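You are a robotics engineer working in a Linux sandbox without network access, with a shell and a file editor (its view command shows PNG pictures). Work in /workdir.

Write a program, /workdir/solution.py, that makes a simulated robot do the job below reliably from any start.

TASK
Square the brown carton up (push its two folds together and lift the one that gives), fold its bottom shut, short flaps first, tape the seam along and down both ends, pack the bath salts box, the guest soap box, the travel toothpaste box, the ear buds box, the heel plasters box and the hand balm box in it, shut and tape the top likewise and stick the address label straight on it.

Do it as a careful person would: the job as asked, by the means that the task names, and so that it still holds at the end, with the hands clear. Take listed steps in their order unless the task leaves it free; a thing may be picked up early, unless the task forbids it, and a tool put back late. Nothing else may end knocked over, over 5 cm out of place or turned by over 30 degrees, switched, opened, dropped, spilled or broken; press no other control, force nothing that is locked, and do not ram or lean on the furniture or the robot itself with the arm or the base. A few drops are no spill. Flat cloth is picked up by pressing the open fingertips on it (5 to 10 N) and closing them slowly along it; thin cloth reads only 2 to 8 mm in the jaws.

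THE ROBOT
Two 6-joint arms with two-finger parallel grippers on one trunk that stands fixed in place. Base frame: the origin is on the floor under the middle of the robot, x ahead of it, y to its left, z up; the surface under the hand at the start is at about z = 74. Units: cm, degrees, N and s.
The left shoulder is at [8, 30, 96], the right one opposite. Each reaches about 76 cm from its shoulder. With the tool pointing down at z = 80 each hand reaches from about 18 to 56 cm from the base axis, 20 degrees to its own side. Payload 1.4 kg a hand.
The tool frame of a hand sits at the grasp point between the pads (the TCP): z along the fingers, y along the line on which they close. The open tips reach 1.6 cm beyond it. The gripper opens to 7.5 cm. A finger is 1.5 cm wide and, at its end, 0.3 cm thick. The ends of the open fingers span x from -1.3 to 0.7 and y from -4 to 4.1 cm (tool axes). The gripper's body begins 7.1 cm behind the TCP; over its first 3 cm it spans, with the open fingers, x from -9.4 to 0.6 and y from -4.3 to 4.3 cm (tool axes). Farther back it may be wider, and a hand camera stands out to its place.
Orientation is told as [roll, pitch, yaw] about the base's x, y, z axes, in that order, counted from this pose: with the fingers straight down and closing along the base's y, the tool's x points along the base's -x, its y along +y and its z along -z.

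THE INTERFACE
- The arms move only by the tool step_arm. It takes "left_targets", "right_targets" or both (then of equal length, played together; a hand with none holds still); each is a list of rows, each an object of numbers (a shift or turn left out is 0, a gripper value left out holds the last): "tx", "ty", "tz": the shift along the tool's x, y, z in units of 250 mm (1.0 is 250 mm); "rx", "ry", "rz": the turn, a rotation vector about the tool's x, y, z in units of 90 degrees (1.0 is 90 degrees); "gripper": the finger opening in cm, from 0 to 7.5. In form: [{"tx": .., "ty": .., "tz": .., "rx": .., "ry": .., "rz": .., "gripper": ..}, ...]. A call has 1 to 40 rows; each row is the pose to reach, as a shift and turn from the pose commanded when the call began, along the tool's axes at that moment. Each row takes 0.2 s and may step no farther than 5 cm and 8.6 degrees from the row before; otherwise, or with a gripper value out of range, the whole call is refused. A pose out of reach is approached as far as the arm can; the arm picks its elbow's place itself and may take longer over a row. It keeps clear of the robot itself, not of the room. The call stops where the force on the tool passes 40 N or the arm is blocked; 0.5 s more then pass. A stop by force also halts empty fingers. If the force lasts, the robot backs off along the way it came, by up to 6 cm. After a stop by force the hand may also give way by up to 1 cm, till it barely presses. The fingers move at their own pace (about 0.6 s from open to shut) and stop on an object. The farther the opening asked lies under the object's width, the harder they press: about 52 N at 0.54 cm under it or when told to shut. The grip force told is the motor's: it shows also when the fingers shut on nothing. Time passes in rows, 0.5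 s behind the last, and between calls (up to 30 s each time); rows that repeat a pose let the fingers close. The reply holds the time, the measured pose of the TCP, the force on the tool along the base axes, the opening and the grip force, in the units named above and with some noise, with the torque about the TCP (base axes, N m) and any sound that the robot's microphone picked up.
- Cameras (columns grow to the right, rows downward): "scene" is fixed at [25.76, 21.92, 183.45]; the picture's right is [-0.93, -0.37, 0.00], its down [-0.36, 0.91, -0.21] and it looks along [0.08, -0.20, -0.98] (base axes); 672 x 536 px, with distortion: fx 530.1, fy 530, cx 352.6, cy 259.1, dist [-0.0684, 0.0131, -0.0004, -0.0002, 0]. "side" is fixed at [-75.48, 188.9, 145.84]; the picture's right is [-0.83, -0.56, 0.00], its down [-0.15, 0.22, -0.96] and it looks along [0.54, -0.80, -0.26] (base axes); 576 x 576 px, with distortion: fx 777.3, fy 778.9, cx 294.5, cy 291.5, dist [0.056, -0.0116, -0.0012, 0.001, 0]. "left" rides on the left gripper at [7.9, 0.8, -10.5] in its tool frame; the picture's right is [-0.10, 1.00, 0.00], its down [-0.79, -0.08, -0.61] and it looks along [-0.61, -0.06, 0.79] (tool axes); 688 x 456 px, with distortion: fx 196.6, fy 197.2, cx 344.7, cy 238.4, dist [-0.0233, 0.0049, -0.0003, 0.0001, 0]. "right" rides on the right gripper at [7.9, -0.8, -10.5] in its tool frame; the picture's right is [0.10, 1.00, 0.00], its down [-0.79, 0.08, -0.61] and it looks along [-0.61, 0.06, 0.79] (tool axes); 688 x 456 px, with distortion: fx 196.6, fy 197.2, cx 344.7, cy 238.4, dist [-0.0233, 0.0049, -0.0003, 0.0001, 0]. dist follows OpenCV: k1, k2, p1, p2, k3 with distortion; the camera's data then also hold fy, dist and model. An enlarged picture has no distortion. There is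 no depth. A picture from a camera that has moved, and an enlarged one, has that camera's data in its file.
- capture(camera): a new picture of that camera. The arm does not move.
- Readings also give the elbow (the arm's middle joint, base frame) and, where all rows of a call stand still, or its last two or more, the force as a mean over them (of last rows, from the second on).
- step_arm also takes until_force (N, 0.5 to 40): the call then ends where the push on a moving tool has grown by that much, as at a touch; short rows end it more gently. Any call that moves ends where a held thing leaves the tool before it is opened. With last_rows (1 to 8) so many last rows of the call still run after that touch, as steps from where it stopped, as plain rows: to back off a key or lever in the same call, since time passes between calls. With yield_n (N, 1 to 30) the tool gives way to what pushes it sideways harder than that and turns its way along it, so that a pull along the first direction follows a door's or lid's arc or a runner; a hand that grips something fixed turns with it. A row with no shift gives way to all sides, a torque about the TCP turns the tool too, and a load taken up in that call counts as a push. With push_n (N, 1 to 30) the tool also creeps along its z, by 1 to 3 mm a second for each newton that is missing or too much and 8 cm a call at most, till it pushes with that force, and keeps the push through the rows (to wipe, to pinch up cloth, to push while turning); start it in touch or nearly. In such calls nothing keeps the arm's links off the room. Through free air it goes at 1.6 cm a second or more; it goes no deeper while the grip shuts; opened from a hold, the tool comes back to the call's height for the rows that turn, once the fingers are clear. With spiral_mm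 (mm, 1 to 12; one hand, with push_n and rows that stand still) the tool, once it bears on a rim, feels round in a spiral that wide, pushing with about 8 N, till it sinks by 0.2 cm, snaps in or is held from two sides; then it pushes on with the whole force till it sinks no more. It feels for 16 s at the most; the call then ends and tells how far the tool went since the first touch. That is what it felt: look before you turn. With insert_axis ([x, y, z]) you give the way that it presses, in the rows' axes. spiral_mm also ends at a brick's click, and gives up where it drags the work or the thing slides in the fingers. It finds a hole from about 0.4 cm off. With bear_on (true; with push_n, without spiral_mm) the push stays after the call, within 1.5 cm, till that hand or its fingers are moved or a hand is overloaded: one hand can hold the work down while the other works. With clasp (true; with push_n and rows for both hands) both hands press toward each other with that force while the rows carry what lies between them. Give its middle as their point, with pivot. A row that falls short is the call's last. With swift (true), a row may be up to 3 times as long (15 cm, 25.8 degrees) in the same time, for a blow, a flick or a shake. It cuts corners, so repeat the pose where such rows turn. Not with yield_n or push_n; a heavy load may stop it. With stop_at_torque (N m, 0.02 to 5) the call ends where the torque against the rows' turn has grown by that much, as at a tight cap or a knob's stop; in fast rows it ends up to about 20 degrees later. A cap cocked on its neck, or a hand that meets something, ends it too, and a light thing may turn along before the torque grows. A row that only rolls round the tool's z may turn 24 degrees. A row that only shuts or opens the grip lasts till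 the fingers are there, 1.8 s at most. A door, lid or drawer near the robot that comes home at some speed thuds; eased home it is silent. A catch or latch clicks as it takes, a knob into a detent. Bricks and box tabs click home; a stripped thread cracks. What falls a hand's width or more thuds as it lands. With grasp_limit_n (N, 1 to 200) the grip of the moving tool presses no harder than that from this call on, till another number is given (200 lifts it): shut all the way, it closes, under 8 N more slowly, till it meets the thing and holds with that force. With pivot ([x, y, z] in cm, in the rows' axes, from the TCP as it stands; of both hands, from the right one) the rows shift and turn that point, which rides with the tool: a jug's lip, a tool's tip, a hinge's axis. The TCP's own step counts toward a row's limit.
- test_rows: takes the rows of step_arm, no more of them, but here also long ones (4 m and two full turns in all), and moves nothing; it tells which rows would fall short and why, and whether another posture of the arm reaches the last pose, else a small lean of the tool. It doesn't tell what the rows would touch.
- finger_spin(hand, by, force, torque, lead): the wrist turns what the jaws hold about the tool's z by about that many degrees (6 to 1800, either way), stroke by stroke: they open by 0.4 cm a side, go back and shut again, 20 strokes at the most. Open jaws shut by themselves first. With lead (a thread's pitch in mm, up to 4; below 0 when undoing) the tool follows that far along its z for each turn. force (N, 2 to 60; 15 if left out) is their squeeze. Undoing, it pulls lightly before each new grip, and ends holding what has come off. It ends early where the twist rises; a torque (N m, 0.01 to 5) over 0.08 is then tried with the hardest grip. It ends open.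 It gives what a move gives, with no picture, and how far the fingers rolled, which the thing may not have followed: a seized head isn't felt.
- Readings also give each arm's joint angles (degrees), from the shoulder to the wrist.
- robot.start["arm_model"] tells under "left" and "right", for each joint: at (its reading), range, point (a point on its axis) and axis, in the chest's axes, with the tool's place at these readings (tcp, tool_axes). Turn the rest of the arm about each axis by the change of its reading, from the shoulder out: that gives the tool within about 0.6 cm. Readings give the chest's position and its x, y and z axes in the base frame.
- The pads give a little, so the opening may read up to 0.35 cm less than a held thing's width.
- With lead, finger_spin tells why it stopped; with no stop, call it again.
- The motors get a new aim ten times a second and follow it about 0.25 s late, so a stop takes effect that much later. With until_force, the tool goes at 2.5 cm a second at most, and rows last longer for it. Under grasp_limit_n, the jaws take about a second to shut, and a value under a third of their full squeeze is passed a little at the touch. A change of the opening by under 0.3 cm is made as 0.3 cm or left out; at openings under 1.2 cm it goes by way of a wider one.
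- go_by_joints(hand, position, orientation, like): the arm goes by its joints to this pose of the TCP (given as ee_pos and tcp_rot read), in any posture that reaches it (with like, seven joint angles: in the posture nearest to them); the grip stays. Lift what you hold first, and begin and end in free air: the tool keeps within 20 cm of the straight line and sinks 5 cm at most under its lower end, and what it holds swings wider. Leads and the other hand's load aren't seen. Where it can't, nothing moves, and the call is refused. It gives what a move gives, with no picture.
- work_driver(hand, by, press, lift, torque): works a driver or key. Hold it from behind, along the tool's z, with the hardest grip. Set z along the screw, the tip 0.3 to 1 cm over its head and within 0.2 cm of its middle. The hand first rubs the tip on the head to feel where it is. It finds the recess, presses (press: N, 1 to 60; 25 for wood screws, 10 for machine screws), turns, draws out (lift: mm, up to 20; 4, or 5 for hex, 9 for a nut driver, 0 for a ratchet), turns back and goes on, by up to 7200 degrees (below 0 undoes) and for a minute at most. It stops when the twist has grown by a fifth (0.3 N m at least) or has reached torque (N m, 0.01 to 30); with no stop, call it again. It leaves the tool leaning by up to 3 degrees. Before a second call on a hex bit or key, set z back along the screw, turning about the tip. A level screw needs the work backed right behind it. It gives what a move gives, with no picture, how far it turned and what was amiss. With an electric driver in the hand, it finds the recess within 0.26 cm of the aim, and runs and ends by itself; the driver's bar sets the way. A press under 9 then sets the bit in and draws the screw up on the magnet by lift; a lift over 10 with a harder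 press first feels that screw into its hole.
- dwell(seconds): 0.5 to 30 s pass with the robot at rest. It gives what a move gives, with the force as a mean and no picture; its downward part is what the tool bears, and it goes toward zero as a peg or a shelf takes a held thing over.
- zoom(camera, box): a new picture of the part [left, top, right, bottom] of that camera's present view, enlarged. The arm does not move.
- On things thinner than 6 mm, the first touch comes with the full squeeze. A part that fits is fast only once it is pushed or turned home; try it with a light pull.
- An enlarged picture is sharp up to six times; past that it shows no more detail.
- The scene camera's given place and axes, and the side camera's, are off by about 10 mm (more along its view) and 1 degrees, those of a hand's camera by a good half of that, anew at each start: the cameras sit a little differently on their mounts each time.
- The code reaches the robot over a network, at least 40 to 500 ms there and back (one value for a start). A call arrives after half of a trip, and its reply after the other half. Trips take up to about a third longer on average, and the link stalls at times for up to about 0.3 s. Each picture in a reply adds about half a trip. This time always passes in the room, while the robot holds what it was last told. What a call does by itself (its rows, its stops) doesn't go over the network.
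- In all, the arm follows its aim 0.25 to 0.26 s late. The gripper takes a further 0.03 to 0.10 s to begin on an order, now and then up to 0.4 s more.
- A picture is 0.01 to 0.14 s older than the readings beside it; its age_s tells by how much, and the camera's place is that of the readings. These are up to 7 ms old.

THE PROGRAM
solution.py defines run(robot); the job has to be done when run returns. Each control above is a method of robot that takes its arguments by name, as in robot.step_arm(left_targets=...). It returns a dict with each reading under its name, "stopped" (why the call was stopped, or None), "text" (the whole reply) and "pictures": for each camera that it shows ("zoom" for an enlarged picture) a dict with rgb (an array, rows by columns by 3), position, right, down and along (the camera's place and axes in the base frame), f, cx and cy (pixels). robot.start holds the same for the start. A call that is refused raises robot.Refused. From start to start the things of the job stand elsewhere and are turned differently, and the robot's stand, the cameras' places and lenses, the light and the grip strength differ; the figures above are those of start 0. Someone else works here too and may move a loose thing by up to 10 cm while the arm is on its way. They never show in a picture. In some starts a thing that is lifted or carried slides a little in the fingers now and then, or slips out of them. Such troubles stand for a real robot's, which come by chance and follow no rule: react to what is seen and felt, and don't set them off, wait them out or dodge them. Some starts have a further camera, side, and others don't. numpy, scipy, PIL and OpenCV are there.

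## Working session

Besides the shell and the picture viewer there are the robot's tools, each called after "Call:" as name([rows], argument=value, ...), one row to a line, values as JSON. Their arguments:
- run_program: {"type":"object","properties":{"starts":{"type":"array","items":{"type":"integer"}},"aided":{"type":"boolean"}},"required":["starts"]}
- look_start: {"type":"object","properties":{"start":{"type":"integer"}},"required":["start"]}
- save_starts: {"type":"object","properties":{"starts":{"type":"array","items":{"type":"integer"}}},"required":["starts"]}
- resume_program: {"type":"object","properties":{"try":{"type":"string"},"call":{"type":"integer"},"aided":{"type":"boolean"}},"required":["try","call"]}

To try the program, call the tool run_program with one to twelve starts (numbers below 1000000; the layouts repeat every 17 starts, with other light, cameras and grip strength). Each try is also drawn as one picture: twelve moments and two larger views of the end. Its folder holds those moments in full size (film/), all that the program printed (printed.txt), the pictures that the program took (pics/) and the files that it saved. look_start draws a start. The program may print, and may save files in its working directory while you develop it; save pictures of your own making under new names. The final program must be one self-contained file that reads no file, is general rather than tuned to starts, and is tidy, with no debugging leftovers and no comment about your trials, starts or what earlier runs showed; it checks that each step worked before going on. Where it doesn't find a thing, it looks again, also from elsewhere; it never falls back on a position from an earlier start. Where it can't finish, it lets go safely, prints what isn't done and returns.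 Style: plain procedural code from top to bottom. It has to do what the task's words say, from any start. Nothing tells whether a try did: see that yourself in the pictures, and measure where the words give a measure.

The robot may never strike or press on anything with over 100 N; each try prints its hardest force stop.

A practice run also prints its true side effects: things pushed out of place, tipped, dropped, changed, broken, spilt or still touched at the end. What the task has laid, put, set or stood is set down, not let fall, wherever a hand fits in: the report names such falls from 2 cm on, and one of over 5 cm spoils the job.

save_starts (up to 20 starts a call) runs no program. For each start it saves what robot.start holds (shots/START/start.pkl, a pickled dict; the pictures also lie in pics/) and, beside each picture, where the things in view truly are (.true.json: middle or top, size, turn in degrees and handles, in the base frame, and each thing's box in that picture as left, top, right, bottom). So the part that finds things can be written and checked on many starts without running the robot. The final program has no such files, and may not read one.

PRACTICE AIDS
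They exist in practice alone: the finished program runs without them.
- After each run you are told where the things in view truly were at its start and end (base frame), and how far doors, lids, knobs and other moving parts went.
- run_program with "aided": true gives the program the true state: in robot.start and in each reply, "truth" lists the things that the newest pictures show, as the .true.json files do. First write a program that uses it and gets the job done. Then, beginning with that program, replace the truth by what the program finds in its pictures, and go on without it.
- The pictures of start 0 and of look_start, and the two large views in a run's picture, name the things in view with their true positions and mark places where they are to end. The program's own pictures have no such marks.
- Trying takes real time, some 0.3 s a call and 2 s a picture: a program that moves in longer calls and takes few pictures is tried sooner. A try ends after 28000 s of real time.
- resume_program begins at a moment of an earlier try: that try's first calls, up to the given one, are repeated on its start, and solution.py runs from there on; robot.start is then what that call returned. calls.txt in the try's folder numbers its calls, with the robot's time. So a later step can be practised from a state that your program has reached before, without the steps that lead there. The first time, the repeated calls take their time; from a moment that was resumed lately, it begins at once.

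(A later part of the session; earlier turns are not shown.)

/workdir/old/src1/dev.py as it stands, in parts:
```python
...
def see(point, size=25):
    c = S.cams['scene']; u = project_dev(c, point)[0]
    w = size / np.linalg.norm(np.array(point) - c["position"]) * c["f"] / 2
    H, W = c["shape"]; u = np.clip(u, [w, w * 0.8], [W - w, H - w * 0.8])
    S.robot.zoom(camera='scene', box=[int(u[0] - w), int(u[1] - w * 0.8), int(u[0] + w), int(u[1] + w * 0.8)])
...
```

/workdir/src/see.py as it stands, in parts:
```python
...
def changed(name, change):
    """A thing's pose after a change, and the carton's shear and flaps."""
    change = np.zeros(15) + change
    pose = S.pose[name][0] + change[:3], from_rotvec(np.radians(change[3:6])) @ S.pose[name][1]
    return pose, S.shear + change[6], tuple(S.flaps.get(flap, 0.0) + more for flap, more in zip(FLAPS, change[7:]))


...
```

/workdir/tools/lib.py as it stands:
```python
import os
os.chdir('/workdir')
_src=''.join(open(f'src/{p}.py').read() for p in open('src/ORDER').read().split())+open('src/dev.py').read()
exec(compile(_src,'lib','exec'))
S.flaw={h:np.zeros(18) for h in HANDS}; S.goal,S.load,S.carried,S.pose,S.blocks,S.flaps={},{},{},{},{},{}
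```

```bash
cd /workdir && cat src/find.py && cat tools/sv.py && cat tmp/s1.py
```

```text
# ---------------------------------------------------------------- finding things and calibrating

def thing(colours, parts, height, round=(), solid=None, anchor=np.zeros(3)):
    """Its colours and parts, the height of its frame, the blocks to keep clear of, and the middle of its patch of colour."""
    return SimpleNamespace(colours=colours.split(), parts=parts, height=height, round=round, solid=solid or parts, anchor=anchor)


BOX_SIZES = {"heel plasters box": (7.5, 5.0, 2.4), "travel toothpaste box": (11.5, 3.4, 2.8), "guest soap box": (8.2, 5.2, 3.0),
             "bath salts box": (8.8, 5.2, 4.0), "hand balm box": (5.6, 4.8, 4.0), "ear buds box": (7.8, 4.8, 3.8)}
BOX_COLOURS = ("red pink", "white green", "purple", "white pink", "yellow", "blue pink")
LABEL = block((0, 0, 0), (3.8, 5.7, 0.02))
THINGS = {
    "leaflet": thing("white brown tape dark", [block((0, 0, 0), (21, 0.2, 16), turn(X, -35.5))], 87.3, anchor=vec(0, -4, -6)),
    "carton": thing("brown tape", carton_shape(90.0, (0.0,) * 8), TABLE + 0.6),
    "gun": thing("red tape", [block((-9, -1.7, -0.4), (6.35, 1.1, 2.1)), block((3.6, 0.9, 0.1), (5.3, 5.3, 2.4)),
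                              block((3.6, 0.9, 2.55), (3.65, 3.65, 0.05)), block((14.17, -5.05, 0.1), (1.2, 1.2, 2.6))], 76.9,
                 round=(1, 2, 3), anchor=vec(3.6, 0.9, 0)),
    "label": thing("white", [LABEL], 81.5, solid=[LABEL, block((0, 2.6, -3.8), (6, 5.9, 3.7))]),
    **{name: thing(colours, [block((0, 0, 0), np.array(size) / 2)], TABLE + size[2] / 2)
       for (name, size), colours in zip(BOX_SIZES.items(), BOX_COLOURS)}}
ON_TABLE = np.array([1.0, 1, 0, 0, 0, 4])
FLAW_SPREAD = {"scene": np.array([0.7, 0.7, 2.0, 0.8, 0.8, 0.8]),
               **{hand: np.array([0.8, 1.2, 1.2, 2, 2.5, 4, 0.4, 0.4, 1.3, 0.5, 0.5, 0.5, 0.3, 0.3, 0.3, 0.3, 0.3, 0.05]) for hand in HANDS}}
# Postures of the left arm from which its camera sees the table; the right arm takes their mirror images.
SURVEY = np.array([(35, 6, 152, -50, 70, 86), (8, 28, 120, 75, 65, -99), (25, 30, 102, 76, 56, 54), (-45, 44, 74, 77, -19, 73),
                   (-44, 57, 47, 69, -23, 108), (-51, 54, 37, 75, -34, -91), (-64, 14, 158, -75, -27, -99), (-66, -1, 158, -40, -76, 47)], float)


def note(name, pose):
    if name == "carton":
        note_carton(pose, S.shear)
    else:
        S.pose[name], S.blocks[name] = pose[:2], blocks_at(pose, THINGS[name].solid)


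def forget(name):
    S.pose.pop(name, None)
    for key in CARTON_PARTS if name == "carton" else [name]:
        S.blocks.pop(key, None)


def surroundings(name, by=3.0):
    """Points round a thing, that far out."""
    return (corners_of(name)[:, None] + by * vec(*grid((-1, 1), (-1, 1), (-0.3, 0.3)))).reshape(-1, 3)


def patches(view, name, height):
    """Places at a height where the view has a patch of a thing's colours that no known thing explains."""
    pose, share = view_pose(view), share_of(view, THINGS[name].colours[:1] if name == "leaflet" else THINGS[name].colours) * view.free
    for known in set(S.pose) & set(THINGS) - {name}:
        share[cv2.dilate(silhouette(view, pose, corners_of(known), wireframe(known)[0][0])[0], None) > 0] = 0
    size = np.sort(np.ptp(wireframe(name)[0][1], axis=0))[1]
    smooth = cv2.GaussianBlur(share, (0, 0), min(0.4 * size, 6) * view.coarse[0, 0] / (pose[0][2] - height))
    peaks = np.argwhere((smooth == cv2.dilate(smooth, np.ones((5, 5)))) & (smooth > 0.15))
    ways = rays(view.coarse, pose, peaks[np.argsort(-smooth[tuple(peaks.T)]), ::-1].astype(float))
    places = pose[0] + ways * (height - pose[0][2]) / np.minimum(ways[:, 2:], -0.01)
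    return places[(abs(places[:, :2] - (52, 0)) < (38, 66)).all(1)][:8]


def find(name, views, axes=turn(Z, np.arange(0, 360, 30.0)), height=None):
    """Search views for a thing that is turned about one of these ways; true if it is there."""
    height, tries = height or THINGS[name].height, []
    for view in views:
        for place, R in itertools.product(patches(view, name, height + THINGS[name].anchor[2]), axes):
            S.pose[name] = place - R @ THINGS[name].anchor, R
            tries.append((outline_score([view], [name]), S.pose[name]))
    results = []
    for _, S.pose[name] in sorted(tries, key=lambda one: -one[0])[:4]:
        results.append((climb(lambda changes: outline_score(views, [name], changes), name, 2 * ON_TABLE), S.pose[name]))
    if results:
        note(name, max(results, key=lambda one: one[0])[1])
        quality, in_sight = likeness(views, name)
        S.debug = quality, in_sight
        if in_sight.sum() > 0.4 and quality @ in_sight > 0.4 * in_sight.sum():
            return True
    forget(name)
    return False


def flat_axes(heading):
    """The carton's axes when it lies on its front wall with its bottom to the robot."""
    along = toward(heading)
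    return axes_of(along, -Z, np.cross(along, -Z))


def find_all(views):
    ways = {"leaflet": turn(Z, np.arange(-110, -69, 20.0)), "carton": flat_axes(np.arange(-135, -44, 15.0)),
            "label": turn(Z, np.arange(-150, -29, 30.0)), "gun": turn(Z, np.arange(0, 360, 20.0))}
    for name in sorted(THINGS, key=lambda name: (name in BOX_SIZES, "toothpaste" in name)):
        if name not in S.pose:
            find(name, views, ways.get(name, turn(Z, np.arange(0, 180, 30.0))))


def found():
    return [name for name in THINGS if name in S.pose and name != "leaflet"]
exec(open('/workdir/tools/lib.py').read())
import glob,sys,time
NAMES={'brown carton':'carton','red tape gun':'gun','address label':'label','packing leaflet':'leaflet'}
class Fake:
    pass
def load(f):
    L=pickle.load(open(f,'rb')); r=Fake(); r.start=dict(L['start']); r.start['pictures']={'scene':L['scene'],**{h:dict(L['mounts'][h],rgb=L['views'][0]['pic']['rgb']) for h in HANDS}}
    begin(r); S.flaps={}; S.shear=2.0; begin_seeing()
    S.now=dict(S.now); 
    for h in HANDS: S.now[h+'_ee_pos']=PARK[h][0]; S.now[h+'_tcp_rot']=Rotation.from_matrix(PARK[h][1]@TOOL_DOWN).as_euler('xyz',degrees=True); S.now[h+'_finger_gap']=0
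    return L
def errors(T):
    out=[]
    for k,t in T.items():
        n=NAMES.get(k,k)
        if n not in THINGS: continue
        if n not in S.pose: out.append(n[:5]+' MISSING'); continue
        p,R=S.pose[n]
        if n=='carton': p=point_of((p,R),wall_frame('front',S.shear)[0])
        e=p-t['centre']; out.append(f"{n[:5]} {e[0]:.1f},{e[1]:.1f},{wrap(heading_of(R[:,0])-t['yaw'],180 if 'box' in n else 360):.0f}")
    return ' | '.join(sorted(out))
def overlay(view,rgb,names,s=1.5):
    im=cv2.resize(rgb,None,fx=s,fy=s,interpolation=cv2.INTER_CUBIC)
    for n in names:
        k,line,*_=edge_profiles(view,n,{},0.4,others_than(n))
        for u in line[:,12]: cv2.circle(im,tuple(((u+0.5)*s*16-8).astype(int)),16,(0,255,0),-1,cv2.LINE_AA,4)
    return im
def undist(p): return cv2.undistort(p['rgb'],lens_of(p),np.array(p['dist'])) if 'dist' in p else p['rgb']
exec(open('/workdir/tools/sv.py').read())
ims=[]
for f in sorted(glob.glob('runs/077_*/survey.pkl')):
    L=load(f); t=time.time(); v=make_view('scene',L['scene']); find_all([v])
    print(f[9:17],round(time.time()-t,1),errors(L['truth'])); print('    ',' '.join(f"{n[:5]} {likeness([v],n)[0,0]:.2f}" for n in THINGS if n in S.pose))
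    ims.append(overlay(v,undist(L['scene']),[n for n in THINGS if n in S.pose],0.95))
Image.fromarray(np.vstack([np.hstack(ims[:3]),np.hstack(ims[3:])])).save('tmp/a.png')
```

```bash
cd /workdir && cat src/kin.py src/motion.py
```

```text
import functools
import itertools
import math
from types import SimpleNamespace

import cv2
import numpy as np
from scipy import ndimage
from scipy.optimize import least_squares
from scipy.spatial.transform import Rotation

# ---------------------------------------------------------------- geometry and the arms' kinematics
# A pose is a pair of place and axes. Most functions take one value or a whole array of them.

HANDS = ("left", "right")
SIDE = {"left": 1.0, "right": -1.0}
TABLE = 74.0
X, Y, Z = np.eye(3)
TOOL_DOWN = np.diag([-1.0, 1.0, -1.0])
WRIST_TO_TCP = np.array([4.4, 0.0, 16.635])
JOINT_LOW = np.array([-140.0, -88.0, 22.0, -88.0, -88.0, -118.0])
JOINT_HIGH = np.array([140.0, 118.0, 175.0, 88.0, 88.0, 118.0])
JOINT_STIFFNESS = np.array([80.0, 80.0, 80.0, 11.0, 11.0, 11.0])
JOINT_LAG = np.array([0.24, 0.55, 0.55, 0.5, 0.45, 0.4])


def vec(*parts):
    return np.stack(np.broadcast_arrays(*parts), -1).astype(float)


def norm(v):
    return np.linalg.norm(v, axis=-1)


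def unit(v):
    return v / norm(v)[..., None]


def apply(R, v):
    return (R @ v[..., None])[..., 0]


def transposed(R):
    return np.swapaxes(R, -1, -2)


def cos_sin(degrees):
    return np.cos(np.radians(degrees)), np.sin(np.radians(degrees))


def toward(heading):
    return vec(*cos_sin(heading), 0)


def heading_of(direction):
    return np.degrees(np.arctan2(direction[..., 1], direction[..., 0]))


def wrap(degrees, period=360.0):
    return (degrees + period / 2) % period - period / 2


def turn(axis, degrees):
    x, y, z = axis / math.sqrt(axis @ axis)
    K = np.array([[0, -z, y], [z, 0, -x], [-y, x, 0]])
    angle = np.radians(degrees)[..., None, None]
    return np.eye(3) + np.sin(angle) * K + (1 - np.cos(angle)) * (K @ K)


def rotvec(R):
    return Rotation.from_matrix(R).as_rotvec()


def from_rotvec(v):
    return Rotation.from_rotvec(v).as_matrix()


def angle_between(A, B):
    return np.degrees(np.arccos(np.clip(((A * B).sum((-1, -2)) - 1) / 2, -1, 1)))


def axes_of(x, y, z):
    return np.stack(np.broadcast_arrays(x, y, z), -1)


def compose(a, b):
    """Pose b, given in the frame of pose a."""
    return a[0] + apply(a[1], b[0]), a[1] @ b[1]


def invert(a):
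    return -apply(transposed(a[1]), a[0]), transposed(a[1])


def point_of(pose, point):
    return pose[0] + apply(pose[1], point)


def shifted(pose, by):
    return (pose[0] + by, *pose[1:])


def grid(*ranges):
    """One array for each range, which together hold all their combinations."""
    return [part.ravel().astype(float) for part in np.meshgrid(*ranges)]


def pick(pose, k):
    return tuple(part[k] for part in pose)


def rpy(roll, pitch, yaw):
    return turn(Z, yaw) @ turn(Y, pitch) @ turn(X, roll) @ TOOL_DOWN


def tool(along, closing):
    """Tool axes with the fingers along one direction and closing along the other."""
    z = unit(along)
    y = unit(closing - z * (z * closing).sum(-1, keepdims=True))
    return axes_of(np.cross(y, z), y, z)


def aim(heading, lean, roll=0.0):
    """Tool axes leaning from straight down toward a heading, rolled about the fingers."""
    return turn(Z, heading) @ turn(Y, -lean) @ TOOL_DOWN @ turn(Z, roll)


def arm_base(hand):
    return np.array([6.0, 30.0 * SIDE[hand], 96.0])


def arm_chain(hand, q):
    """Places of shoulder, elbow, bend of the forearm, wrist, wrist centre and TCP, and the tool's axes."""
    q = np.moveaxis(q, -1, 0)
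    A = turn(Z, q[0])
    fore, last = A @ turn(Y, q[1] + q[2] - 90), A @ turn(Y, q[1] + q[2] + q[3] - 180)
    shoulder = arm_base(hand) + A @ (2.0 * X)
    elbow = shoulder + A @ turn(Y, q[1]) @ (26.4 * Z)
    wrist = elbow + fore @ (24.5 * X + 6.0 * Z)
    centre = wrist - last @ (7.4 * Z)
    R = last @ turn(X, -q[4]) @ turn(Z, -q[5]) @ TOOL_DOWN
    return [shoulder, elbow, elbow + fore @ (6.0 * X + 6.0 * Z), wrist, centre, centre + R @ WRIST_TO_TCP], R


def forward(hand, q):
    points, R = arm_chain(hand, q)
    return points[-1], R


def inverse(hand, p, R):
    """Joint angles for a pose of the TCP; the stretched arm's where it is too far."""
    c = p - R @ WRIST_TO_TCP - arm_base(hand)
    heading = heading_of(c)
    M = turn(Z, -heading) @ R @ TOOL_DOWN
    pitch = np.arctan2(M[..., 0, 2], M[..., 2, 2])
    swing = np.arcsin(np.clip(M[..., 1, 2], -1, 1))
    roll = np.arctan2(-M[..., 1, 0], M[..., 1, 1])
    r = norm(c[..., :2]) - 2.0 + 7.4 * np.sin(pitch)
    h = c[..., 2] + 7.4 * np.cos(pitch)
    upper, fore = 26.4, math.hypot(24.5, 6.0)
    bend = np.arccos(np.clip((r * r + h * h - upper ** 2 - fore ** 2) / (2 * upper * fore), -1, 1))
    lift = np.arctan2(r, h) - np.arctan2(fore * np.sin(bend), upper + fore * np.cos(bend))
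    elbow = bend + math.atan2(6.0, 24.5)
    return np.degrees(vec(np.radians(heading), lift, elbow, pitch + math.pi - lift - elbow, swing, roll))


def jacobian(hand, q):
    """Rows for the six joints: the TCP's way (m) and turn for a radian of each."""
    (shoulder, elbow, _, wrist, centre, p), R = arm_chain(hand, q)
    A = turn(Z, q[0])
    axes = np.array([Z, A @ Y, A @ Y, A @ Y, -A @ turn(Y, q[1] + q[2] + q[3] - 180) @ X, R @ Z])
    return np.hstack([np.cross(axes, p - np.array([arm_base(hand), shoulder, elbow, wrist, centre, centre])) / 100, axes])


# ---------------------------------------------------------------- moving the arms

class State:
    """What the program knows: the robot, its last readings and what has been measured."""


S = State()


class Trouble(Exception):
    """A step did not work."""


def begin(robot):
    S.robot = robot
    S.now = robot.start
    S.flaw = {hand: np.zeros(18) for hand in HANDS}
    S.sent = {hand: read_pose(hand) for hand in HANDS}
    S.lead = {hand: np.zeros(6) for hand in HANDS}
    S.unsure = set()
    S.goal, S.load, S.carried, S.pose, S.blocks = {}, {}, {}, {}, {}


def other(hand):
    return HANDS[hand == "left"]


def read_pose(hand):
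    return np.array(S.now[hand + "_ee_pos"], float), rpy(*S.now[hand + "_tcp_rot"])


def pose_at(hand, q, flaw=None):
    """Where the tool truly is at these joint readings.

    A flaw holds six joint offsets, the camera mount's shift and turn, and the arm base's."""
    flaw = S.flaw[hand] if flaw is None else flaw
    p, R = forward(hand, q + flaw[:6])
    tilt = from_rotvec(np.radians(flaw[15:18]))
    return arm_base(hand) + flaw[12:15] + (p - arm_base(hand)) @ tilt.T, tilt @ R


def joints_at(hand, pose):
    """The joint readings that put the tool truly at this pose."""
    flaw = S.flaw[hand]
    tilt = from_rotvec(np.radians(flaw[15:18]))
    p = arm_base(hand) + (pose[0] - arm_base(hand) - flaw[12:15]) @ tilt
    return inverse(hand, p, tilt.T @ pose[1]) - flaw[:6]


def wrench(push, lever):
    return np.r_[push, np.cross(lever, push) / 100]


def placed(point, R, offset, push=np.zeros(3)):
    """The pose that puts a point riding with the tool at a place, where it exerts a force."""
    return point - R @ offset, R, wrench(push, R @ offset)


def pushing(pose, push):
    return pose[0], pose[1], wrench(push, np.zeros(3))


def joints_to_send(hand, pose):
    """The joint angles to ask for a true pose; its third part, if any, is a force and torque to exert there."""
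    q = joints_at(hand, pose)
    effort = pose[2] if len(pose) > 2 else np.zeros(6)
    if hand in S.load:
        weight, centre = S.load[hand]
        effort = effort + wrench(weight * Z, pose[1] @ centre)
    return q + np.degrees(jacobian(hand, q) @ effort / JOINT_STIFFNESS)


def joint_slack(q):
    """Degrees left before the nearest joint's end; below zero where a pose is out of reach."""
    return np.minimum(q - JOINT_LOW, JOINT_HIGH - q).min(-1)


def slack(hand, pose):
    return joint_slack(joints_at(hand, pose))


def where(hand):
    return pose_at(hand, inverse(hand, *read_pose(hand)))


def aimed(hand):
    return S.goal.get(hand) or pose_at(hand, inverse(hand, *S.sent[hand]))


def gap(hand):
    return S.now[hand + "_finger_gap"]


def force(hand):
    return np.array(S.now[hand + "_ft_force"], float)


def between(a, b, t):
    """The pose a fraction t of the way from pose a to pose b."""
    push = sum(share * pose[2] for share, pose in ((1 - t, a), (t, b)) if len(pose) > 2)
    return a[0] + t * (b[0] - a[0]), a[1] @ from_rotvec(t * rotvec(a[1].T @ b[1])), push + np.zeros(6)


def rows_between(pairs, step, swing):
    """How many rows it takes to get from the first to the second pose of all these pairs."""
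    count = max(max(norm(b[0] - a[0]) / step, angle_between(a[1], b[1]) / swing) for a, b in pairs)
    return max(1, math.ceil(count - 1e-6))


def as_row(origin, pose):
    shift = origin[1].T @ (pose[0] - origin[0]) / 25.0
    spin = rotvec(origin[1].T @ pose[1]) / (math.pi / 2)
    return dict(zip(("tx", "ty", "tz", "rx", "ry", "rz"), map(float, (*shift, *spin))))


def move(left=None, right=None, step=2.0, swing=6.0, grip=None, hold=0, **options):
    """Lead the hands through lists of true poses; true if nothing stopped them.

    Each joint's aim runs ahead by what its friction would hold it back."""
    paths = {hand: path for hand, path in (("left", left), ("right", right)) if path}
    if any(slack(hand, pose) < -4 for hand, path in paths.items() for pose in path):
        raise Trouble("a place is out of reach")
    last = {hand: aimed(hand) for hand in paths}
    joints = {hand: joints_to_send(hand, last[hand]) for hand in paths}
    rows = []
    for k in range(max(len(path) for path in paths.values())):
        goal = {hand: path[min(k, len(path) - 1)] for hand, path in paths.items()}
        count = rows_between([(forward(h, joints[h]), forward(h, joints_to_send(h, goal[h]))) for h in paths], step, swing)
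        for i in range(count):
            rows.append({})
            for hand in paths:
                q = joints_to_send(hand, between(last[hand], goal[hand], (i + 1) / count))
                S.lead[hand] = np.clip(S.lead[hand] + 2 * (q - joints[hand]), -JOINT_LAG, JOINT_LAG)
                joints[hand], rows[-1][hand] = q, forward(hand, q + S.lead[hand])
        last = goal
    S.goal.update(last)
    return play(rows + rows[-1:] * hold, grip, **options)


def play(rows, grip=None, **options):
    """Send rows of poses, as the motors read them, in as few calls as they allow."""
    hands, queue = list(rows[0]), []
    for before, row in zip([S.sent] + rows, rows):
        count = rows_between([(before[hand], row[hand]) for hand in hands], 4.8, 8.3)
        queue += [{hand: between(before[hand], row[hand], (i + 1) / count)[:2] for hand in hands} for i in range(count)]
    while queue:
        part = list(itertools.takewhile(lambda row: all(angle_between(S.sent[h][1], row[h][1]) < 150 for h in hands), queue[:40]))
        queue = queue[len(part):]
        call = {hand + "_targets": [as_row(S.sent[hand], row[hand]) for row in part] for hand in hands}
        for hand, opening in (grip or {}).items():
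            call[hand + "_targets"][0]["gripper"] = float(opening)
        S.now = S.robot.step_arm(**call, **options)
        if S.now["stopped"] or "as far as the arm can" in S.now["text"]:
            for hand in hands:
                way = [S.sent[hand]] + [row[hand] for row in part]
                S.sent[hand] = read_pose(hand) if "the measured one" in S.now["text"] else nearest_on(way, read_pose(hand))
                S.goal.pop(hand, None)
                S.unsure.add(hand)
            return False
        S.sent.update(part[-1])
    return True


def reset_aim(hand):
    """After a stop it is not known just where the motors aim; in free air, tell them anew."""
    p, R = S.sent[hand]
    angles = Rotation.from_matrix(R @ TOOL_DOWN).as_euler("xyz", degrees=True)
    try:
        S.now = S.robot.go_by_joints(hand=hand, position=list(map(float, p)), orientation=list(map(float, angles)))
        S.unsure.discard(hand)
    except S.robot.Refused:
        pass


def nearest_on(path, pose):
    """The pose on a path that lies nearest to the given one."""
    options = [between(a, b, t)[:2] for a, b in zip(path, path[1:]) for t in np.linspace(0, 1, 11)]
    return min(options, key=lambda o: norm(o[0] - pose[0]) + 0.1 * angle_between(o[1], pose[1]))


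def fingers(rows=4, **openings):
    options = {key: openings.pop(key) for key in list(openings) if key not in HANDS}
    return play([{hand: S.sent[hand] for hand in openings}] * rows, openings, **options)


def rest(seconds=0.5):
    S.now = S.robot.dwell(seconds=seconds)


def settle(tolerance=0.15, **goals):
    """Make up for what the soft joints fall short of these poses, in free air."""
    for _ in range(3):
        paths = {}
        for hand, goal in goals.items():
            p, R = where(hand)
            if norm(goal[0] - p) > tolerance or angle_between(goal[1], R) > 6 * tolerance:
                sent = aimed(hand)
                paths[hand] = [(sent[0] + 0.7 * (goal[0] - p), from_rotvec(0.7 * rotvec(goal[1] @ R.T)) @ sent[1])]
        if not paths:
            return
        move(**paths)
```

```bash
cd /workdir && cat src/shapes.py src/plan.py && cat tools/lib.py
```

```text
# ---------------------------------------------------------------- shapes and clearance

# Balls (x, y, z, radius) in the tool frame that cover a finger, y from its inner face, and the rest of the hand.
FINGER = np.array([
    (0.25, 0.15, 1.3, 0.3), (-0.6, 0.15, 1.3, 0.3), (0.2, 0.3, 0.2, 0.4), (-0.7, 0.3, 0.2, 0.4), (-1.6, 0.3, 0.2, 0.4),
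    (0.1, 0.5, -1.2, 0.5), (-1.3, 0.5, -1.2, 0.5), (-2.7, 0.5, -1.2, 0.5), (-0.1, 0.8, -2.7, 0.75),
    (-2.0, 0.8, -2.7, 0.75), (-3.8, 0.8, -2.7, 0.75), (-0.3, 1.2, -4.3, 1.0), (-2.6, 1.2, -4.3, 1.0),
    (-4.9, 1.2, -4.3, 1.0), (-0.4, 1.7, -6.2, 1.1), (-2.5, 1.7, -6.2, 1.1), (-4.6, 1.7, -6.2, 1.1),
    (-6.6, 1.7, -6.0, 1.1), (-8.6, 1.7, -6.5, 1.1)])
PALM = np.array(
    [(x, y, -8.3, 1.3) for x in (-8.3, -5.7, -3.1, -0.5) for y in (-3.3, -1.1, 1.1, 3.3)]
    + [(-4.4, 0, -11.5, 3.0), (-4.4, 0, -14.5, 3.0), (-8.2, 0, -10.4, 1.8), (-4.4, 0, -17.0, 3.6)]
    + [(x, 0, -12.6, 0.8) for x in (-0.5, 1.0, 2.5, 4.0, 5.5, 7.0)] + [(8.5, 0, -12.1, 2.0)])
TIP = vec(-0.2, 0, 1.6)


def moved(balls, pose):
    centres = pose[0][..., None, :] + balls[:, :3] @ transposed(pose[1])
    return np.concatenate([centres, np.broadcast_to(balls[:, 3:], centres.shape[:-1] + (1,))], -1)


def hand_balls(opening, behind=9.0):
    """Balls of the hand in its own frame, with only those of the fingers that lie behind a given z."""
    finger = FINGER[FINGER[:, 2] < behind] + (0, opening / 2, 0, 0)
    return np.vstack([finger, finger * (1, -1, 1, 1), PALM])


def arm_balls(hand, q):
    (shoulder, elbow, bend, wrist, centre, _), _ = arm_chain(hand, q)
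    motor = centre + 6.5 * turn(Z, q[..., 0]) @ turn(Y, q[..., 1:4].sum(-1) - 180) @ X
    links = ((0.8 * shoulder + 0.2 * elbow, elbow, 4, 4.5), (elbow, bend, 1, 6.0), (elbow, elbow, 1, 7.5),
             (bend, wrist, 5, 4.2), (wrist, centre, 2, 3.9), (wrist, motor, 2, 3.1), (centre, motor, 2, 3.1))
    centres = np.stack([a + (b - a) * (k + 1) / n for a, b, n, _ in links for k in range(n)], -2)
    radii = np.array([[r] for _, _, n, r in links for _ in range(n)])
    return np.concatenate([centres, np.broadcast_to(radii, centres.shape[:-1] + (1,))], -1)


def body_balls(hand, pose, local):
    """Balls of the whole arm, from those that ride with its tool."""
    return np.concatenate([moved(local, pose), arm_balls(hand, joints_at(hand, pose))], -2)


def block(centre, half, R=np.eye(3)):
    return np.asarray(centre, float), R, np.asarray(half, float)


def blocks_at(pose, blocks):
    return [(*compose(pose, one), one[2]) for one in blocks]


def clearance(balls, blocks):
    """The least distance between some balls and some blocks."""
    least = np.full(balls.shape[:-2], 99.0)
    points = balls[..., :3].reshape(-1, 3)
    low, high = points.min(0, initial=999), points.max(0, initial=-999)
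    for centre, R, half in blocks:
        if (abs(centre - (low + high) / 2) < abs(R) @ half + (high - low) / 2 + 9).all():
            x, y, z = abs(R.T @ (points - centre).T) - half[:, None]
            outside = np.sqrt(np.maximum(x, 0) ** 2 + np.maximum(y, 0) ** 2 + np.maximum(z, 0) ** 2)
            distance = outside + np.minimum(np.maximum(x, np.maximum(y, z)), 0)
            least = np.minimum(least, (distance.reshape(balls.shape[:-1]) - balls[..., 3]).min(-1))
    return least


def apart(a, b):
    """The least distance between two sets of balls."""
    p, q = a[..., :3], b[..., :3]
    squares = (p * p).sum(-1)[..., None] + (q * q).sum(-1)[..., None, :] - 2 * p @ transposed(q)
    return (np.sqrt(np.maximum(squares, 0)) - a[..., 3:] - b[..., None, :, 3]).min((-1, -2))


TABLE_TOP = block((70, 0, TABLE - 5), (55, 90, 5))
STAND = block((0, 0, 86.3), (18.5, 42.5, 3.2))
MAST = block((-2.5, 0, 125), (4, 4, 40))

# The carton's frame: x to its right wall, y to its front wall, z to its top. Its shear is 90 when square.
WALL = 0.35
LONG, WIDE, HIGH = 11.35, 7.85, 5.05
FLAP = 7.55
SHORT_FACES, LONG_FACES = ("left", "right"), ("back", "front")
ENDS = {"top": 1.0, "bottom": -1.0}


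def wall_frame(face, shear=90.0):
    """A wall's middle and its outward normal in the carton's frame."""
    c, s = cos_sin(shear)
    sign = 1.0 if face in ("right", "front") else -1.0
    inner, out = ((LONG - WALL) * X, np.array([s, c, 0])) if face in SHORT_FACES else ((WIDE - WALL) * np.array([-c, s, 0]), Y)
    return sign * (inner + WALL / 2 * out), sign * out


def flap_frame(face, end, angle, shear=90.0):
    """A flap's pose in the carton's frame: x along its hinge, y to its free edge, z out of its outer face."""
    middle, out = wall_frame(face, shear)
    up = ENDS[end] * Z
    c, s = cos_sin(vec(angle))
    edge, normal = c * up - s * out, c * out + s * up
    return middle + up * (HIGH - WALL * (face in SHORT_FACES)), axes_of(np.cross(edge, normal), edge, normal)


def flap_block(face, end, angle, shear=90.0):
    hinge, axes = flap_frame(face, end, angle, shear)
    return block(hinge + axes[:, 1] * FLAP / 2, (7.2 if face in SHORT_FACES else 10.7, FLAP / 2, WALL / 2), axes)


def carton_parts(flaps, shear=90.0):
    """Blocks of the walls and of each flap; flaps maps (face, end) to an angle from the wall's line."""
    parts = {"walls": []}
    for face in SHORT_FACES + LONG_FACES:
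        middle, out = wall_frame(face, shear)
        half = (WIDE - WALL, HIGH - WALL, WALL / 2) if face in SHORT_FACES else (LONG - WALL, HIGH, WALL / 2)
        parts["walls"].append(block(middle, half, axes_of(np.cross(Z, out), Z, out)))
        for end in ENDS:
            parts[face, end] = [flap_block(face, end, flaps.get((face, end), 0.0), shear)]
    return parts


CARTON_PARTS = tuple(carton_parts({}))


def note_carton(pose, shear=90.0):
    S.pose["carton"], S.shear = pose[:2], shear
    for name, blocks in carton_parts(S.flaps, shear).items():
        S.blocks[name] = blocks_at(pose, blocks)


def standing(x, y, heading, end):
    """The carton's pose when it stands with this end up: on its open top flaps, or on its shut bottom."""
    along, top = toward(heading), ENDS[end] * Z
    return vec(x, y, TABLE + HIGH + (WALL / 2 if end == "top" else FLAP)), axes_of(along, np.cross(top, along), top)


# ---------------------------------------------------------------- planning

PARK = {hand: (vec(15, 58 * SIDE[hand], 100), aim(70 * SIDE[hand], 30)) for hand in HANDS}
JOINT_SWEEP = np.array([1.0, 1.0, 0.8, 0.45, 0.35, 0.25])


def orientations():
    """Tool axes spread evenly over all that do not point upward."""
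    rings = [(heading, lean) for lean in range(0, 85, 12)
             for heading in np.linspace(0, 360, 1 + int(30 * cos_sin(lean)[1]), endpoint=False)]
    return np.array([aim(heading, lean, heading + np.arange(0, 360, 15.0)) for heading, lean in rings]).reshape(-1, 3, 3)


ORIENTATIONS = orientations()


def room(*without):
    """The blocks of everything that stands about, but for the things named."""
    return [TABLE_TOP, STAND, MAST] + [one for name, blocks in S.blocks.items() if name not in without for one in blocks]


def riding(hand, opening=None):
    """The balls of a hand and of what it carries, in its own frame."""
    return np.vstack([hand_balls(gap(hand) if opening is None else opening), S.carried.get(hand, np.zeros((0, 4)))])


def margin(hand, pose, local, blocks, neighbour=None):
    """How much room poses leave: to the joints' ends (a cm for six degrees), to blocks and to other balls."""
    result = np.array(slack(hand, pose) / 6)
    fine = result > 0
    if fine.any():
        balls = body_balls(hand, [np.broadcast_to(pose[0], fine.shape + (3,))[fine],
                                  np.broadcast_to(pose[1], fine.shape + (3, 3))[fine]], local)
        free = clearance(balls, blocks)
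        if neighbour is not None:
            free = np.minimum(free, apart(balls, neighbour) - 1.0)
        result[fine] = np.minimum(result[fine], free)
    return np.where(fine, result, result - 5)


def smoothest(hand, stages):
    """From options (poses and their margins) for each stage of a move, the series that has room and turns least."""
    cost, last, trail = None, None, []
    for poses, margins in stages:
        own = np.maximum(2.0 - margins, 0) ** 2 + 20 * np.maximum(0.3 - margins, 0)
        kept = np.argsort(own)[:1500]
        q = joints_at(hand, pick(poses, kept))[:, 3:] / 30
        before = None
        if last is None:
            cost = own[kept]
        else:
            way = (q * q).sum(1)[:, None] + (last * last).sum(1) - 2 * q @ last.T
            total = cost + way + way ** 2
            before = total.argmin(1)
            cost = total.min(1) + own[kept]
        trail.append((kept, before))
        last = q
    k, chosen = cost.argmin(), []
    for kept, before in reversed(trail):
        chosen.insert(0, kept[k])
        k = None if before is None else before[k]
    return [pick(poses, k) for (poses, _), k in zip(stages, chosen)], min(m[k] for (_, m), k in zip(stages, chosen))


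def route(a, b, clear):
    """Joint angles that lead from a to b through free air."""
    def passable(p, q):
        return clear(np.linspace(p, q, 2 + int(abs((q - p) * JOINT_SWEEP).sum() / 2.5))[1:]).all()

    def link(tree, q):
        ranked = sorted(tree, key=lambda path: abs(np.diff(path + [q], axis=0) * JOINT_SWEEP).sum())
        return next((path + [q] for path in ranked[:6] if passable(path[-1], q)), None)

    if passable(a, b):
        return [b]
    rng = np.random.default_rng(0)
    trees = [[[a]], [[b]]]
    for spread in (5, 8, 12, 16, 20, 25, 25, 25):
        samples = a + (b - a) * rng.uniform(-0.1, 1.1, (80, 1)) + rng.normal(0, spread, (80, 6)) / np.sqrt(JOINT_SWEEP)
        samples = np.clip(samples, JOINT_LOW + 4, JOINT_HIGH - 4)
        for q in samples[clear(samples)]:
            links = [link(tree, q) for tree in trees]
            if all(links):
                return links[0][1:] + links[1][-2::-1]
            for tree, path in zip(trees, links):
                tree += [path] if path else []
    raise Trouble("the arm finds no free way")


def go(hand, pose, without=(), wanted=2.0):
    """Go to a pose by the joints, keeping clear of the room and of the other arm."""
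    if slack(hand, pose) < -2:
        raise Trouble("a place is out of reach")
    blocks, local = room(*without), riding(hand)
    neighbour = body_balls(other(hand), where(other(hand)), riding(other(hand)))
    ends = np.array([joints_at(hand, aimed(hand)), joints_at(hand, pose)])

    def distance(q):
        balls = body_balls(hand, pose_at(hand, q), local)
        return np.minimum(clearance(balls, blocks), apart(balls, neighbour) - 1.0)

    def clear(q):
        near_ends = at_ends + 0.15 * abs((q[:, None] - ends) * JOINT_SWEEP).sum(-1)
        return distance(q) >= np.minimum(wanted, near_ends.min(1))

    at_ends = distance(ends) - 0.3
    corners = [ends[0]] + route(*ends, clear)
    path = [pose_at(hand, q) for a, b in zip(corners, corners[1:]) for q in np.linspace(a, b, 2 + int(abs(b - a).max() / 4))[1:]]
    if not move(**{hand: path[:-1] + [pose]}, step=4.0, swing=7.5):
        raise Trouble("the arm met something on its way")
    if hand in S.unsure:
        reset_aim(hand)


def park(*hands):
    for hand in hands:
        go(hand, PARK[hand])


def lift(by, *hands, step=2.0):
    return move(**{hand: [shifted(aimed(hand)[:2], by)] for hand in hands}, step=step)
import os
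os.chdir('/workdir')
_src=''.join(open(f'src/{p}.py').read() for p in open('src/ORDER').read().split())+open('src/dev.py').read()
exec(compile(_src,'lib','exec'))
S.flaw={h:np.zeros(18) for h in HANDS}; S.goal,S.load,S.carried,S.pose,S.blocks,S.flaps={},{},{},{},{},{}
```

```bash
cd /workdir && python3 - <<'E'
s=open('src/see.py').read()
s=s.replace("""    change = np.zeros(15) + change
""","""    change = np.r_[change, np.zeros(15)][:15]
""")
open('src/see.py','w').write(s)
E
time python3 tmp/s1.py; cat src/dev.py
```

```text
start0/s 0.5 bath  3.2,-0.6,4 | carto 2.9,-1.6,-1 | ear b 3.5,-1.7,5 | guest 2.8,-0.1,4 | gun 2.4,-2.7,-6 | hand  1.9,-1.5,5 | heel  2.9,-0.3,2 | label 3.9,-0.5,-1 | trave 20.5,-6.6,40
     carto 0.95 gun 0.57 label 0.92 heel  0.78 trave 0.52 guest 0.82 bath  0.77 hand  0.65 ear b 0.61
start10/ 0.4 bath  45.5,-24.9,-67 | carto 1.0,-0.4,2 | ear b 0.6,0.1,-1 | guest 0.2,-0.4,-13 | gun 2.3,-0.2,-1 | hand  1.7,-0.4,13 | heel  1.7,-0.9,3 | label 0.4,-0.3,-2 | leafl MISSING | trave 0.9,-0.2,-2
     carto 0.89 gun 0.55 label 0.90 heel  0.60 trave 0.60 guest 0.73 bath  0.65 hand  0.63 ear b 0.61
start12/ 0.4 bath  1.3,-0.6,5 | carto MISSING | ear b 1.5,-1.4,10 | guest 0.7,-0.0,18 | gun 1.5,-1.5,-5 | hand  1.4,-0.9,14 | heel  MISSING | label 1.0,-0.3,0 | trave 15.6,-6.0,32
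     leafl 0.65 gun 0.52 label 0.90 trave 0.55 guest 0.69 bath  0.83 hand  0.67 ear b 0.57
start14/ 0.4 bath  -0.6,0.1,7 | carto -0.0,-0.6,0 | ear b 0.2,-0.7,11 | guest -0.5,-0.3,12 | gun 0.7,-0.3,-8 | hand  0.1,-0.8,59 | heel  -0.0,-0.1,-6 | label -0.4,-0.3,5 | trave 13.6,6.0,80
     carto 0.87 gun 0.52 label 0.90 heel  0.73 trave 0.55 guest 0.79 bath  0.73 hand  0.62 ear b 0.52
start4/s 0.4 bath  43.2,-36.5,22 | carto 0.7,-0.6,1 | ear b 1.4,-0.4,-2 | guest 0.2,0.1,9 | gun 1.1,-0.3,2 | hand  1.2,-0.0,2 | heel  1.7,-0.7,16 | label 0.7,-0.3,-2 | trave -27.3,23.4,-45
     carto 0.94 gun 0.52 label 0.90 heel  0.62 trave 0.70 guest 0.63 bath  0.69 hand  0.68 ear b 0.50
start5/s 0.4 bath  29.7,-24.8,-32 | carto -0.2,-0.6,0 | ear b 0.5,-0.4,0 | guest -0.7,-0.4,-5 | gun 0.9,-0.4,-3 | hand  0.6,-0.7,17 | heel  -0.7,-1.3,3 | label -0.6,-0.3,2 | trave -18.1,28.5,-51
     carto 0.93 gun 0.58 label 0.90 heel  0.78 trave 0.57 guest 0.78 bath  0.71 hand  0.73 ear b 0.66


# ---------------------------------------------------------------- DEV harness
import pickle, os, traceback, time
from PIL import Image
np.set_printoptions(precision=2, suppress=True, linewidth=200, legacy="1.25")
cs = cos_sin


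class Counter:
    def __init__(self, robot, n=0):
        self._r = robot; self.n = n; self.start = robot.start; self.Refused = robot.Refused
        self.truth = {}
        self._t(robot.start)

    def _t(self, r):
        if r.get("truth"):
            self.truth = {k: t for k, t in self.truth.items() if "now" not in t}
        for t in r.get("truth") or []:
            self.truth[t["name"]] = t

    def __getattr__(self, name):
        f = getattr(self._r, name)
        def call(**k):
            try:
                r = f(**k)
            finally:
                self.n += 1
            self._t(r)
            for key in r:
                if "sound" in key or "heard" in key: print(f"  [call {self.n} {key}: {r[key]}]")
            if r.get("stopped"):
                print(f"  [call {self.n} {name}: {r['stopped'][:110]}]")
            for l in r.get("text", "").split("\n"):
                if name != "test_rows" and any(w in l for w in ("short", "clear of", "reach")): print(f"  [call {self.n} text: {l[:250]}]")
            return r
        return call


def checkpoint(name):
    d = {k: v for k, v in S.__dict__.items() if k != "robot"}
    d["now"] = {k: v for k, v in S.now.items() if k != "pictures"}
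    pickle.dump((S.robot.n, d), open(f"ck_{name}.pkl", "wb"))
    print(f"== checkpoint {name} at call {S.robot.n} t={S.now['clock']}")


def dev_begin(robot, resume=None):
    if resume:
        n, d = pickle.loads(resume)
        S.__dict__.update(d)
        S.robot = Counter(robot, n)
        for k in ('carried', 'pose', 'blocks', 'flaps'): S.__dict__.setdefault(k, {})
        S.__dict__.setdefault('unsure', set())
        S.__dict__.setdefault('lead', {h: np.zeros(6) for h in HANDS})
        S.load = {h: l for h, l in S.__dict__.get('load', {}).items() if l[0]}
    else:
        begin(Counter(robot)); S.flaps = {}


def show(tag="", hands=HANDS):
    for h in hands:
        p, R = where(h); a = aimed(h)
        print(f"{S.robot.n} {tag} {h[0]} tip={(p + R @ TIP).round(1)} lag={(a[0] - p).round(1)} F={force(h).round(0)} gap={gap(h)}".replace("  ", " "))


def project_dev(pic, P):
    A = np.array([pic["right"], pic["down"], pic["along"]])
    c = (np.atleast_2d(P) - pic["position"]) @ A.T
    x = c[:, :2] / c[:, 2:]
    if "dist" in pic:
        r2 = (x ** 2).sum(1, keepdims=True)
        x = x * (1 + pic["dist"][0] * r2 + pic["dist"][1] * r2 ** 2)
    return x * pic["f"] + [pic["cx"], pic["cy"]]


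def snap(name, centre=None, size=40, cams=("scene", "side")):
    """Save enlarged pictures round a point."""
    ims = []
    for cam in cams:
        if cam in ("left", "right"):
            ims.append(S.robot.capture(camera=cam)["pictures"][cam]["rgb"]); continue
        if cam not in S.cams:
            continue
        c = S.cams[cam]
        u = project_dev(c, centre)[0]
        w = size / np.linalg.norm(np.array(centre) - c["position"]) * c["f"] / 2
        H, W = c["shape"]
        u = np.clip(u, [w, w * 0.8], [W - w, H - w * 0.8])
        box = [int(max(0, u[0] - w)), int(max(0, u[1] - w * 0.8)), int(min(W, u[0] + w)), int(min(H, u[1] + w * 0.8))]
        ims.append(S.robot.zoom(camera=cam, box=box)["pictures"]["zoom"]["rgb"])
    ims = [cv2.resize(i, (int(i.shape[1] * 480 / i.shape[0]), 480), interpolation=cv2.INTER_AREA) for i in ims]
    Image.fromarray(np.hstack(ims)).save(f"s_{name}.png")


def dev_cams(robot):
    S.cams = {k: dict({a: b for a, b in p.items() if a != "rgb"}, shape=p["rgb"].shape[:2]) for k, p in robot.start["pictures"].items() if k in ("scene", "side")}


def close_up(name, hand, point, size):
    """Enlarged hand camera picture round a point."""
    c = S.robot.capture(camera=hand)["pictures"][hand]
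    u = project_dev(c, point)[0]
    w = size / np.linalg.norm(np.array(point) - c["position"]) * c["f"] / 2
    H, W = c["rgb"].shape[:2]
    box = [int(max(0, u[0] - w)), int(max(0, u[1] - w * 0.75)), int(min(W, u[0] + w)), int(min(H, u[1] + w * 0.75))]
    try:
        z = S.robot.zoom(camera=hand, box=box)["pictures"]["zoom"]
    except Exception as e:
        print("zoom failed", box, e); z = c
    Image.fromarray(z["rgb"]).save(f"s_{name}.png")
    return z


def theta():
    T = S.robot.truth
    for k, t in T.items():
        if k.endswith("left wall") or k.endswith("right wall"): return t["now"]
        if k.endswith("back wall"): return round(180 - t["now"], 1)


DEV_FLAW = {5: {'left': [-0.37, 0.13, 0.82, -1.18, -1.64, -0.31, 1.19, -0.23, -1.32, -0.06, -0.0, 0.06, 0.01, -0.23, 0.19, 0.16, -0.29, -0.09], 'right': [-0.0, -0.76, 1.48, -2.72, 0.21, -0.03, -0.72, 0.24, -0.02, 0.11, -0.7, -0.03, -0.35, 0.16, 0.3, -0.46, -0.4, -0.0]}, 3: {'left': [-0.04, 1.27, -0.53, -0.17, -0.16, 4.14, -0.69, 0.56, 1.04, -0.71, -0.46, 0.21, -0.27, -0.14, 0.3, -0.04, -0.35, -0.01], 'right': [0.4, -0.1, 1.24, -0.88, 0.87, 7.08, -1.11, 0.29, 1.06, 0.18, -0.32, 0.37, 0.14, -0.72, 0.14, -0.07, -0.9, 0.1]}, 9: {'left': [-0.42, -0.06, 0.19, -1.52, -2.53, -2.87, -0.1, -0.01, -0.28, 0.16, 0.13, -0.23, -0.69, -0.29, -0.0, 0.26, -0.51, -0.1], 'right': [0.34, 0.07, 0.73, -1.53, 1.29, -1.33, 1.68, 0.33, -1.1, -0.52, 0.34, -0.24, -0.14, 0.26, 0.32, -0.21, -0.09, 0.08]}}


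def dev_flaw(n):
    S.flaw = {h: np.array(DEV_FLAW[n][h]) for h in HANDS}


def fl(tag=''):
    c = S.robot.truth.get('brown carton', {})
    print(S.robot.n, tag, " ".join("".join(w[0] for w in k.split()[2:]) + f"={t['now']:.0f}" for k, t in sorted(S.robot.truth.items()) if 'now' in t and abs(t['now']) > 0.7), c.get('centre'), c.get('yaw'), c.get('tilt'))


def true_carton(refresh=True, tag=None):
    if refresh:
        S.robot.truth = {}
        for c in list(S.cams) + (list(HANDS) if refresh == 2 else []): S.robot.capture(camera=c)
    T = S.robot.truth; A = []; B = []; th = theta() or S.shear
    if 'brown carton' in T: A.append(wall_frame('front', th)[0]); B.append(T['brown carton']['centre'])
    for w in SHORT_FACES + LONG_FACES:
        if f'brown carton {w} wall' in T: A.append(wall_frame(w, th)[0]); B.append(T[f'brown carton {w} wall']['centre'])
        for e in ENDS:
            t = T.get(f'brown carton {w} {e} flap')
            if t: A.append(flap_frame(w, e, 0, th)[0]); B.append(t['pivot']); S.flaps[w, e] = t['now']
    if 'brown carton inside' in T: A.append(vec(0, 0, -4.5)); B.append(T['brown carton inside']['top'])
    A = np.array(A); B = np.array(B)
    if len(A) < 3 or np.linalg.svd(A - A.mean(0))[1][1] < 2:
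        print('few truth points', len(A))
        if len(A) and 'carton' in S.pose:
            R = S.pose['carton'][1]; note_carton((B.mean(0) - R @ A.mean(0), R), th)
        return S.pose.get('carton')
    R = Rotation.align_vectors(B - B.mean(0), A - A.mean(0))[0].as_matrix()
    O = B.mean(0) - R @ A.mean(0)
    note_carton((O, R), th)
    if tag is not None:
        print(f"{S.robot.n} C {tag} O={O.round(1)} hd={heading_of(R[:, 0]):.0f} e3={R[:,2].round(2)} th={th:.0f} err={abs(A @ R.T + O - B).max():.1f} " +
              " ".join(k[0][0] + k[1][0] + f"={a:.0f}" for k, a in sorted(S.flaps.items()) if abs(a) > 0.7))
    return O, R


def true_things():
    for name, t in S.robot.truth.items():
        if name.endswith(' box'):
            S.pose[name] = np.array(t['centre']), turn(Z, t['yaw']); S.blocks[name] = blocks_at(S.pose[name], [block((0, 0, 0), np.array(t['size']) / 2)])
        if name == 'address label':
            S.pose['label'] = np.array(t['centre']), turn(Z, t['yaw']); S.blocks['feeder'] = blocks_at(S.pose['label'], [block((0, 1.5, -3.75), (7, 8, 3.9))])


def desc(hand, P):
    z = P[1][:, 2]
    return f"(hd {heading_of(z):.0f} lean {np.degrees(np.arccos(-z[2])):.0f} q {joints_at(hand, P)[3:].round(0)})"


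def gt(tag=''):
    """roller place in seam coordinates, by the readings and by the truth"""
    t = seam_direction(); o = roller_spot(None, 0, 0); B = np.array([t, np.cross(Z, t), Z])
    G = compose(where('right'), invert(GUN_GRIPS['reversed']))
    beta = np.degrees(np.arctan2(-G[1][:, 0] @ t, -G[1][2, 0]))
    g = S.robot.truth.get('red tape gun'); c = S.robot.truth.get('brown carton', {})
    print(S.robot.n, tag, 'roller', (B @ (point_of(G, ROLLER) - o)).round(1), f'b={beta:.0f}', 'C', c.get('centre'), c.get('yaw'))


def look(name=None):
    """dev: true poses from a scene picture"""
    S.robot.truth = {}
    S.robot.capture(camera='scene')
    for n, t in S.robot.truth.items():
        if n == name: note_box(n, (np.array(t['centre']), turn(Z, t['yaw']))); print('  look', n[:6], t['centre'], t['yaw'], t.get('tilt'))


def upright_carton():
    t = S.robot.truth.get('brown carton'); i = S.robot.truth.get('brown carton inside')
    if t:
        hd = t['yaw']; old = heading_of(S.pose['carton'][1][:, 0]); print('  carton', t['centre'], t['yaw'], t.get('tilt'), i and i['top'], 'model', S.pose['carton'][0], old.round())


def contents():
    D = invert(deck())
    for n in BOXES:
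        t = S.robot.truth.get(n)
        if t and norm(point_of(D, np.array(t['centre']))) < 14: print('   in', n[:6], point_of(D, np.array(t['centre'])).round(1), wrap(t['yaw'] - heading_of(deck()[1][:, 0]), 180).round(), t.get('tilt'))


def sync_upright(tag=''):
    look(); t = S.robot.truth.get('brown carton')
    if not t: look(); S.robot.capture(camera='side'); t = S.robot.truth.get('brown carton')
    fl(tag)
    if t: note_carton(standing(*(np.array(t['centre']) - 7.675 * toward(t['yaw'] + 90))[:2], t['yaw'], 'top'), 90)


def peek(name, hand, eye, target, size):
    """dev: hand camera close-up from a place"""
    cam = vec(7.9, 0.8 * SIDE[hand], -10.5)
    R = ORIENTATIONS[ORIENTATIONS @ unit(vec(0.05, 0, 1)) @ unit(target - eye) > 0.96]
    poses = eye - R @ cam, R
    m = margin(hand, poses, riding(hand), room(), body_balls(other(hand), where(other(hand)), riding(other(hand))))
    k = m.argmax(); print('peek', name, m[k].round(1))
    if m[k] > 0.3:
        go(hand, pick(poses, k)); close_up(name, hand, target, size)
real	0m4.207s
user	0m4.120s
sys	0m0.252s
```

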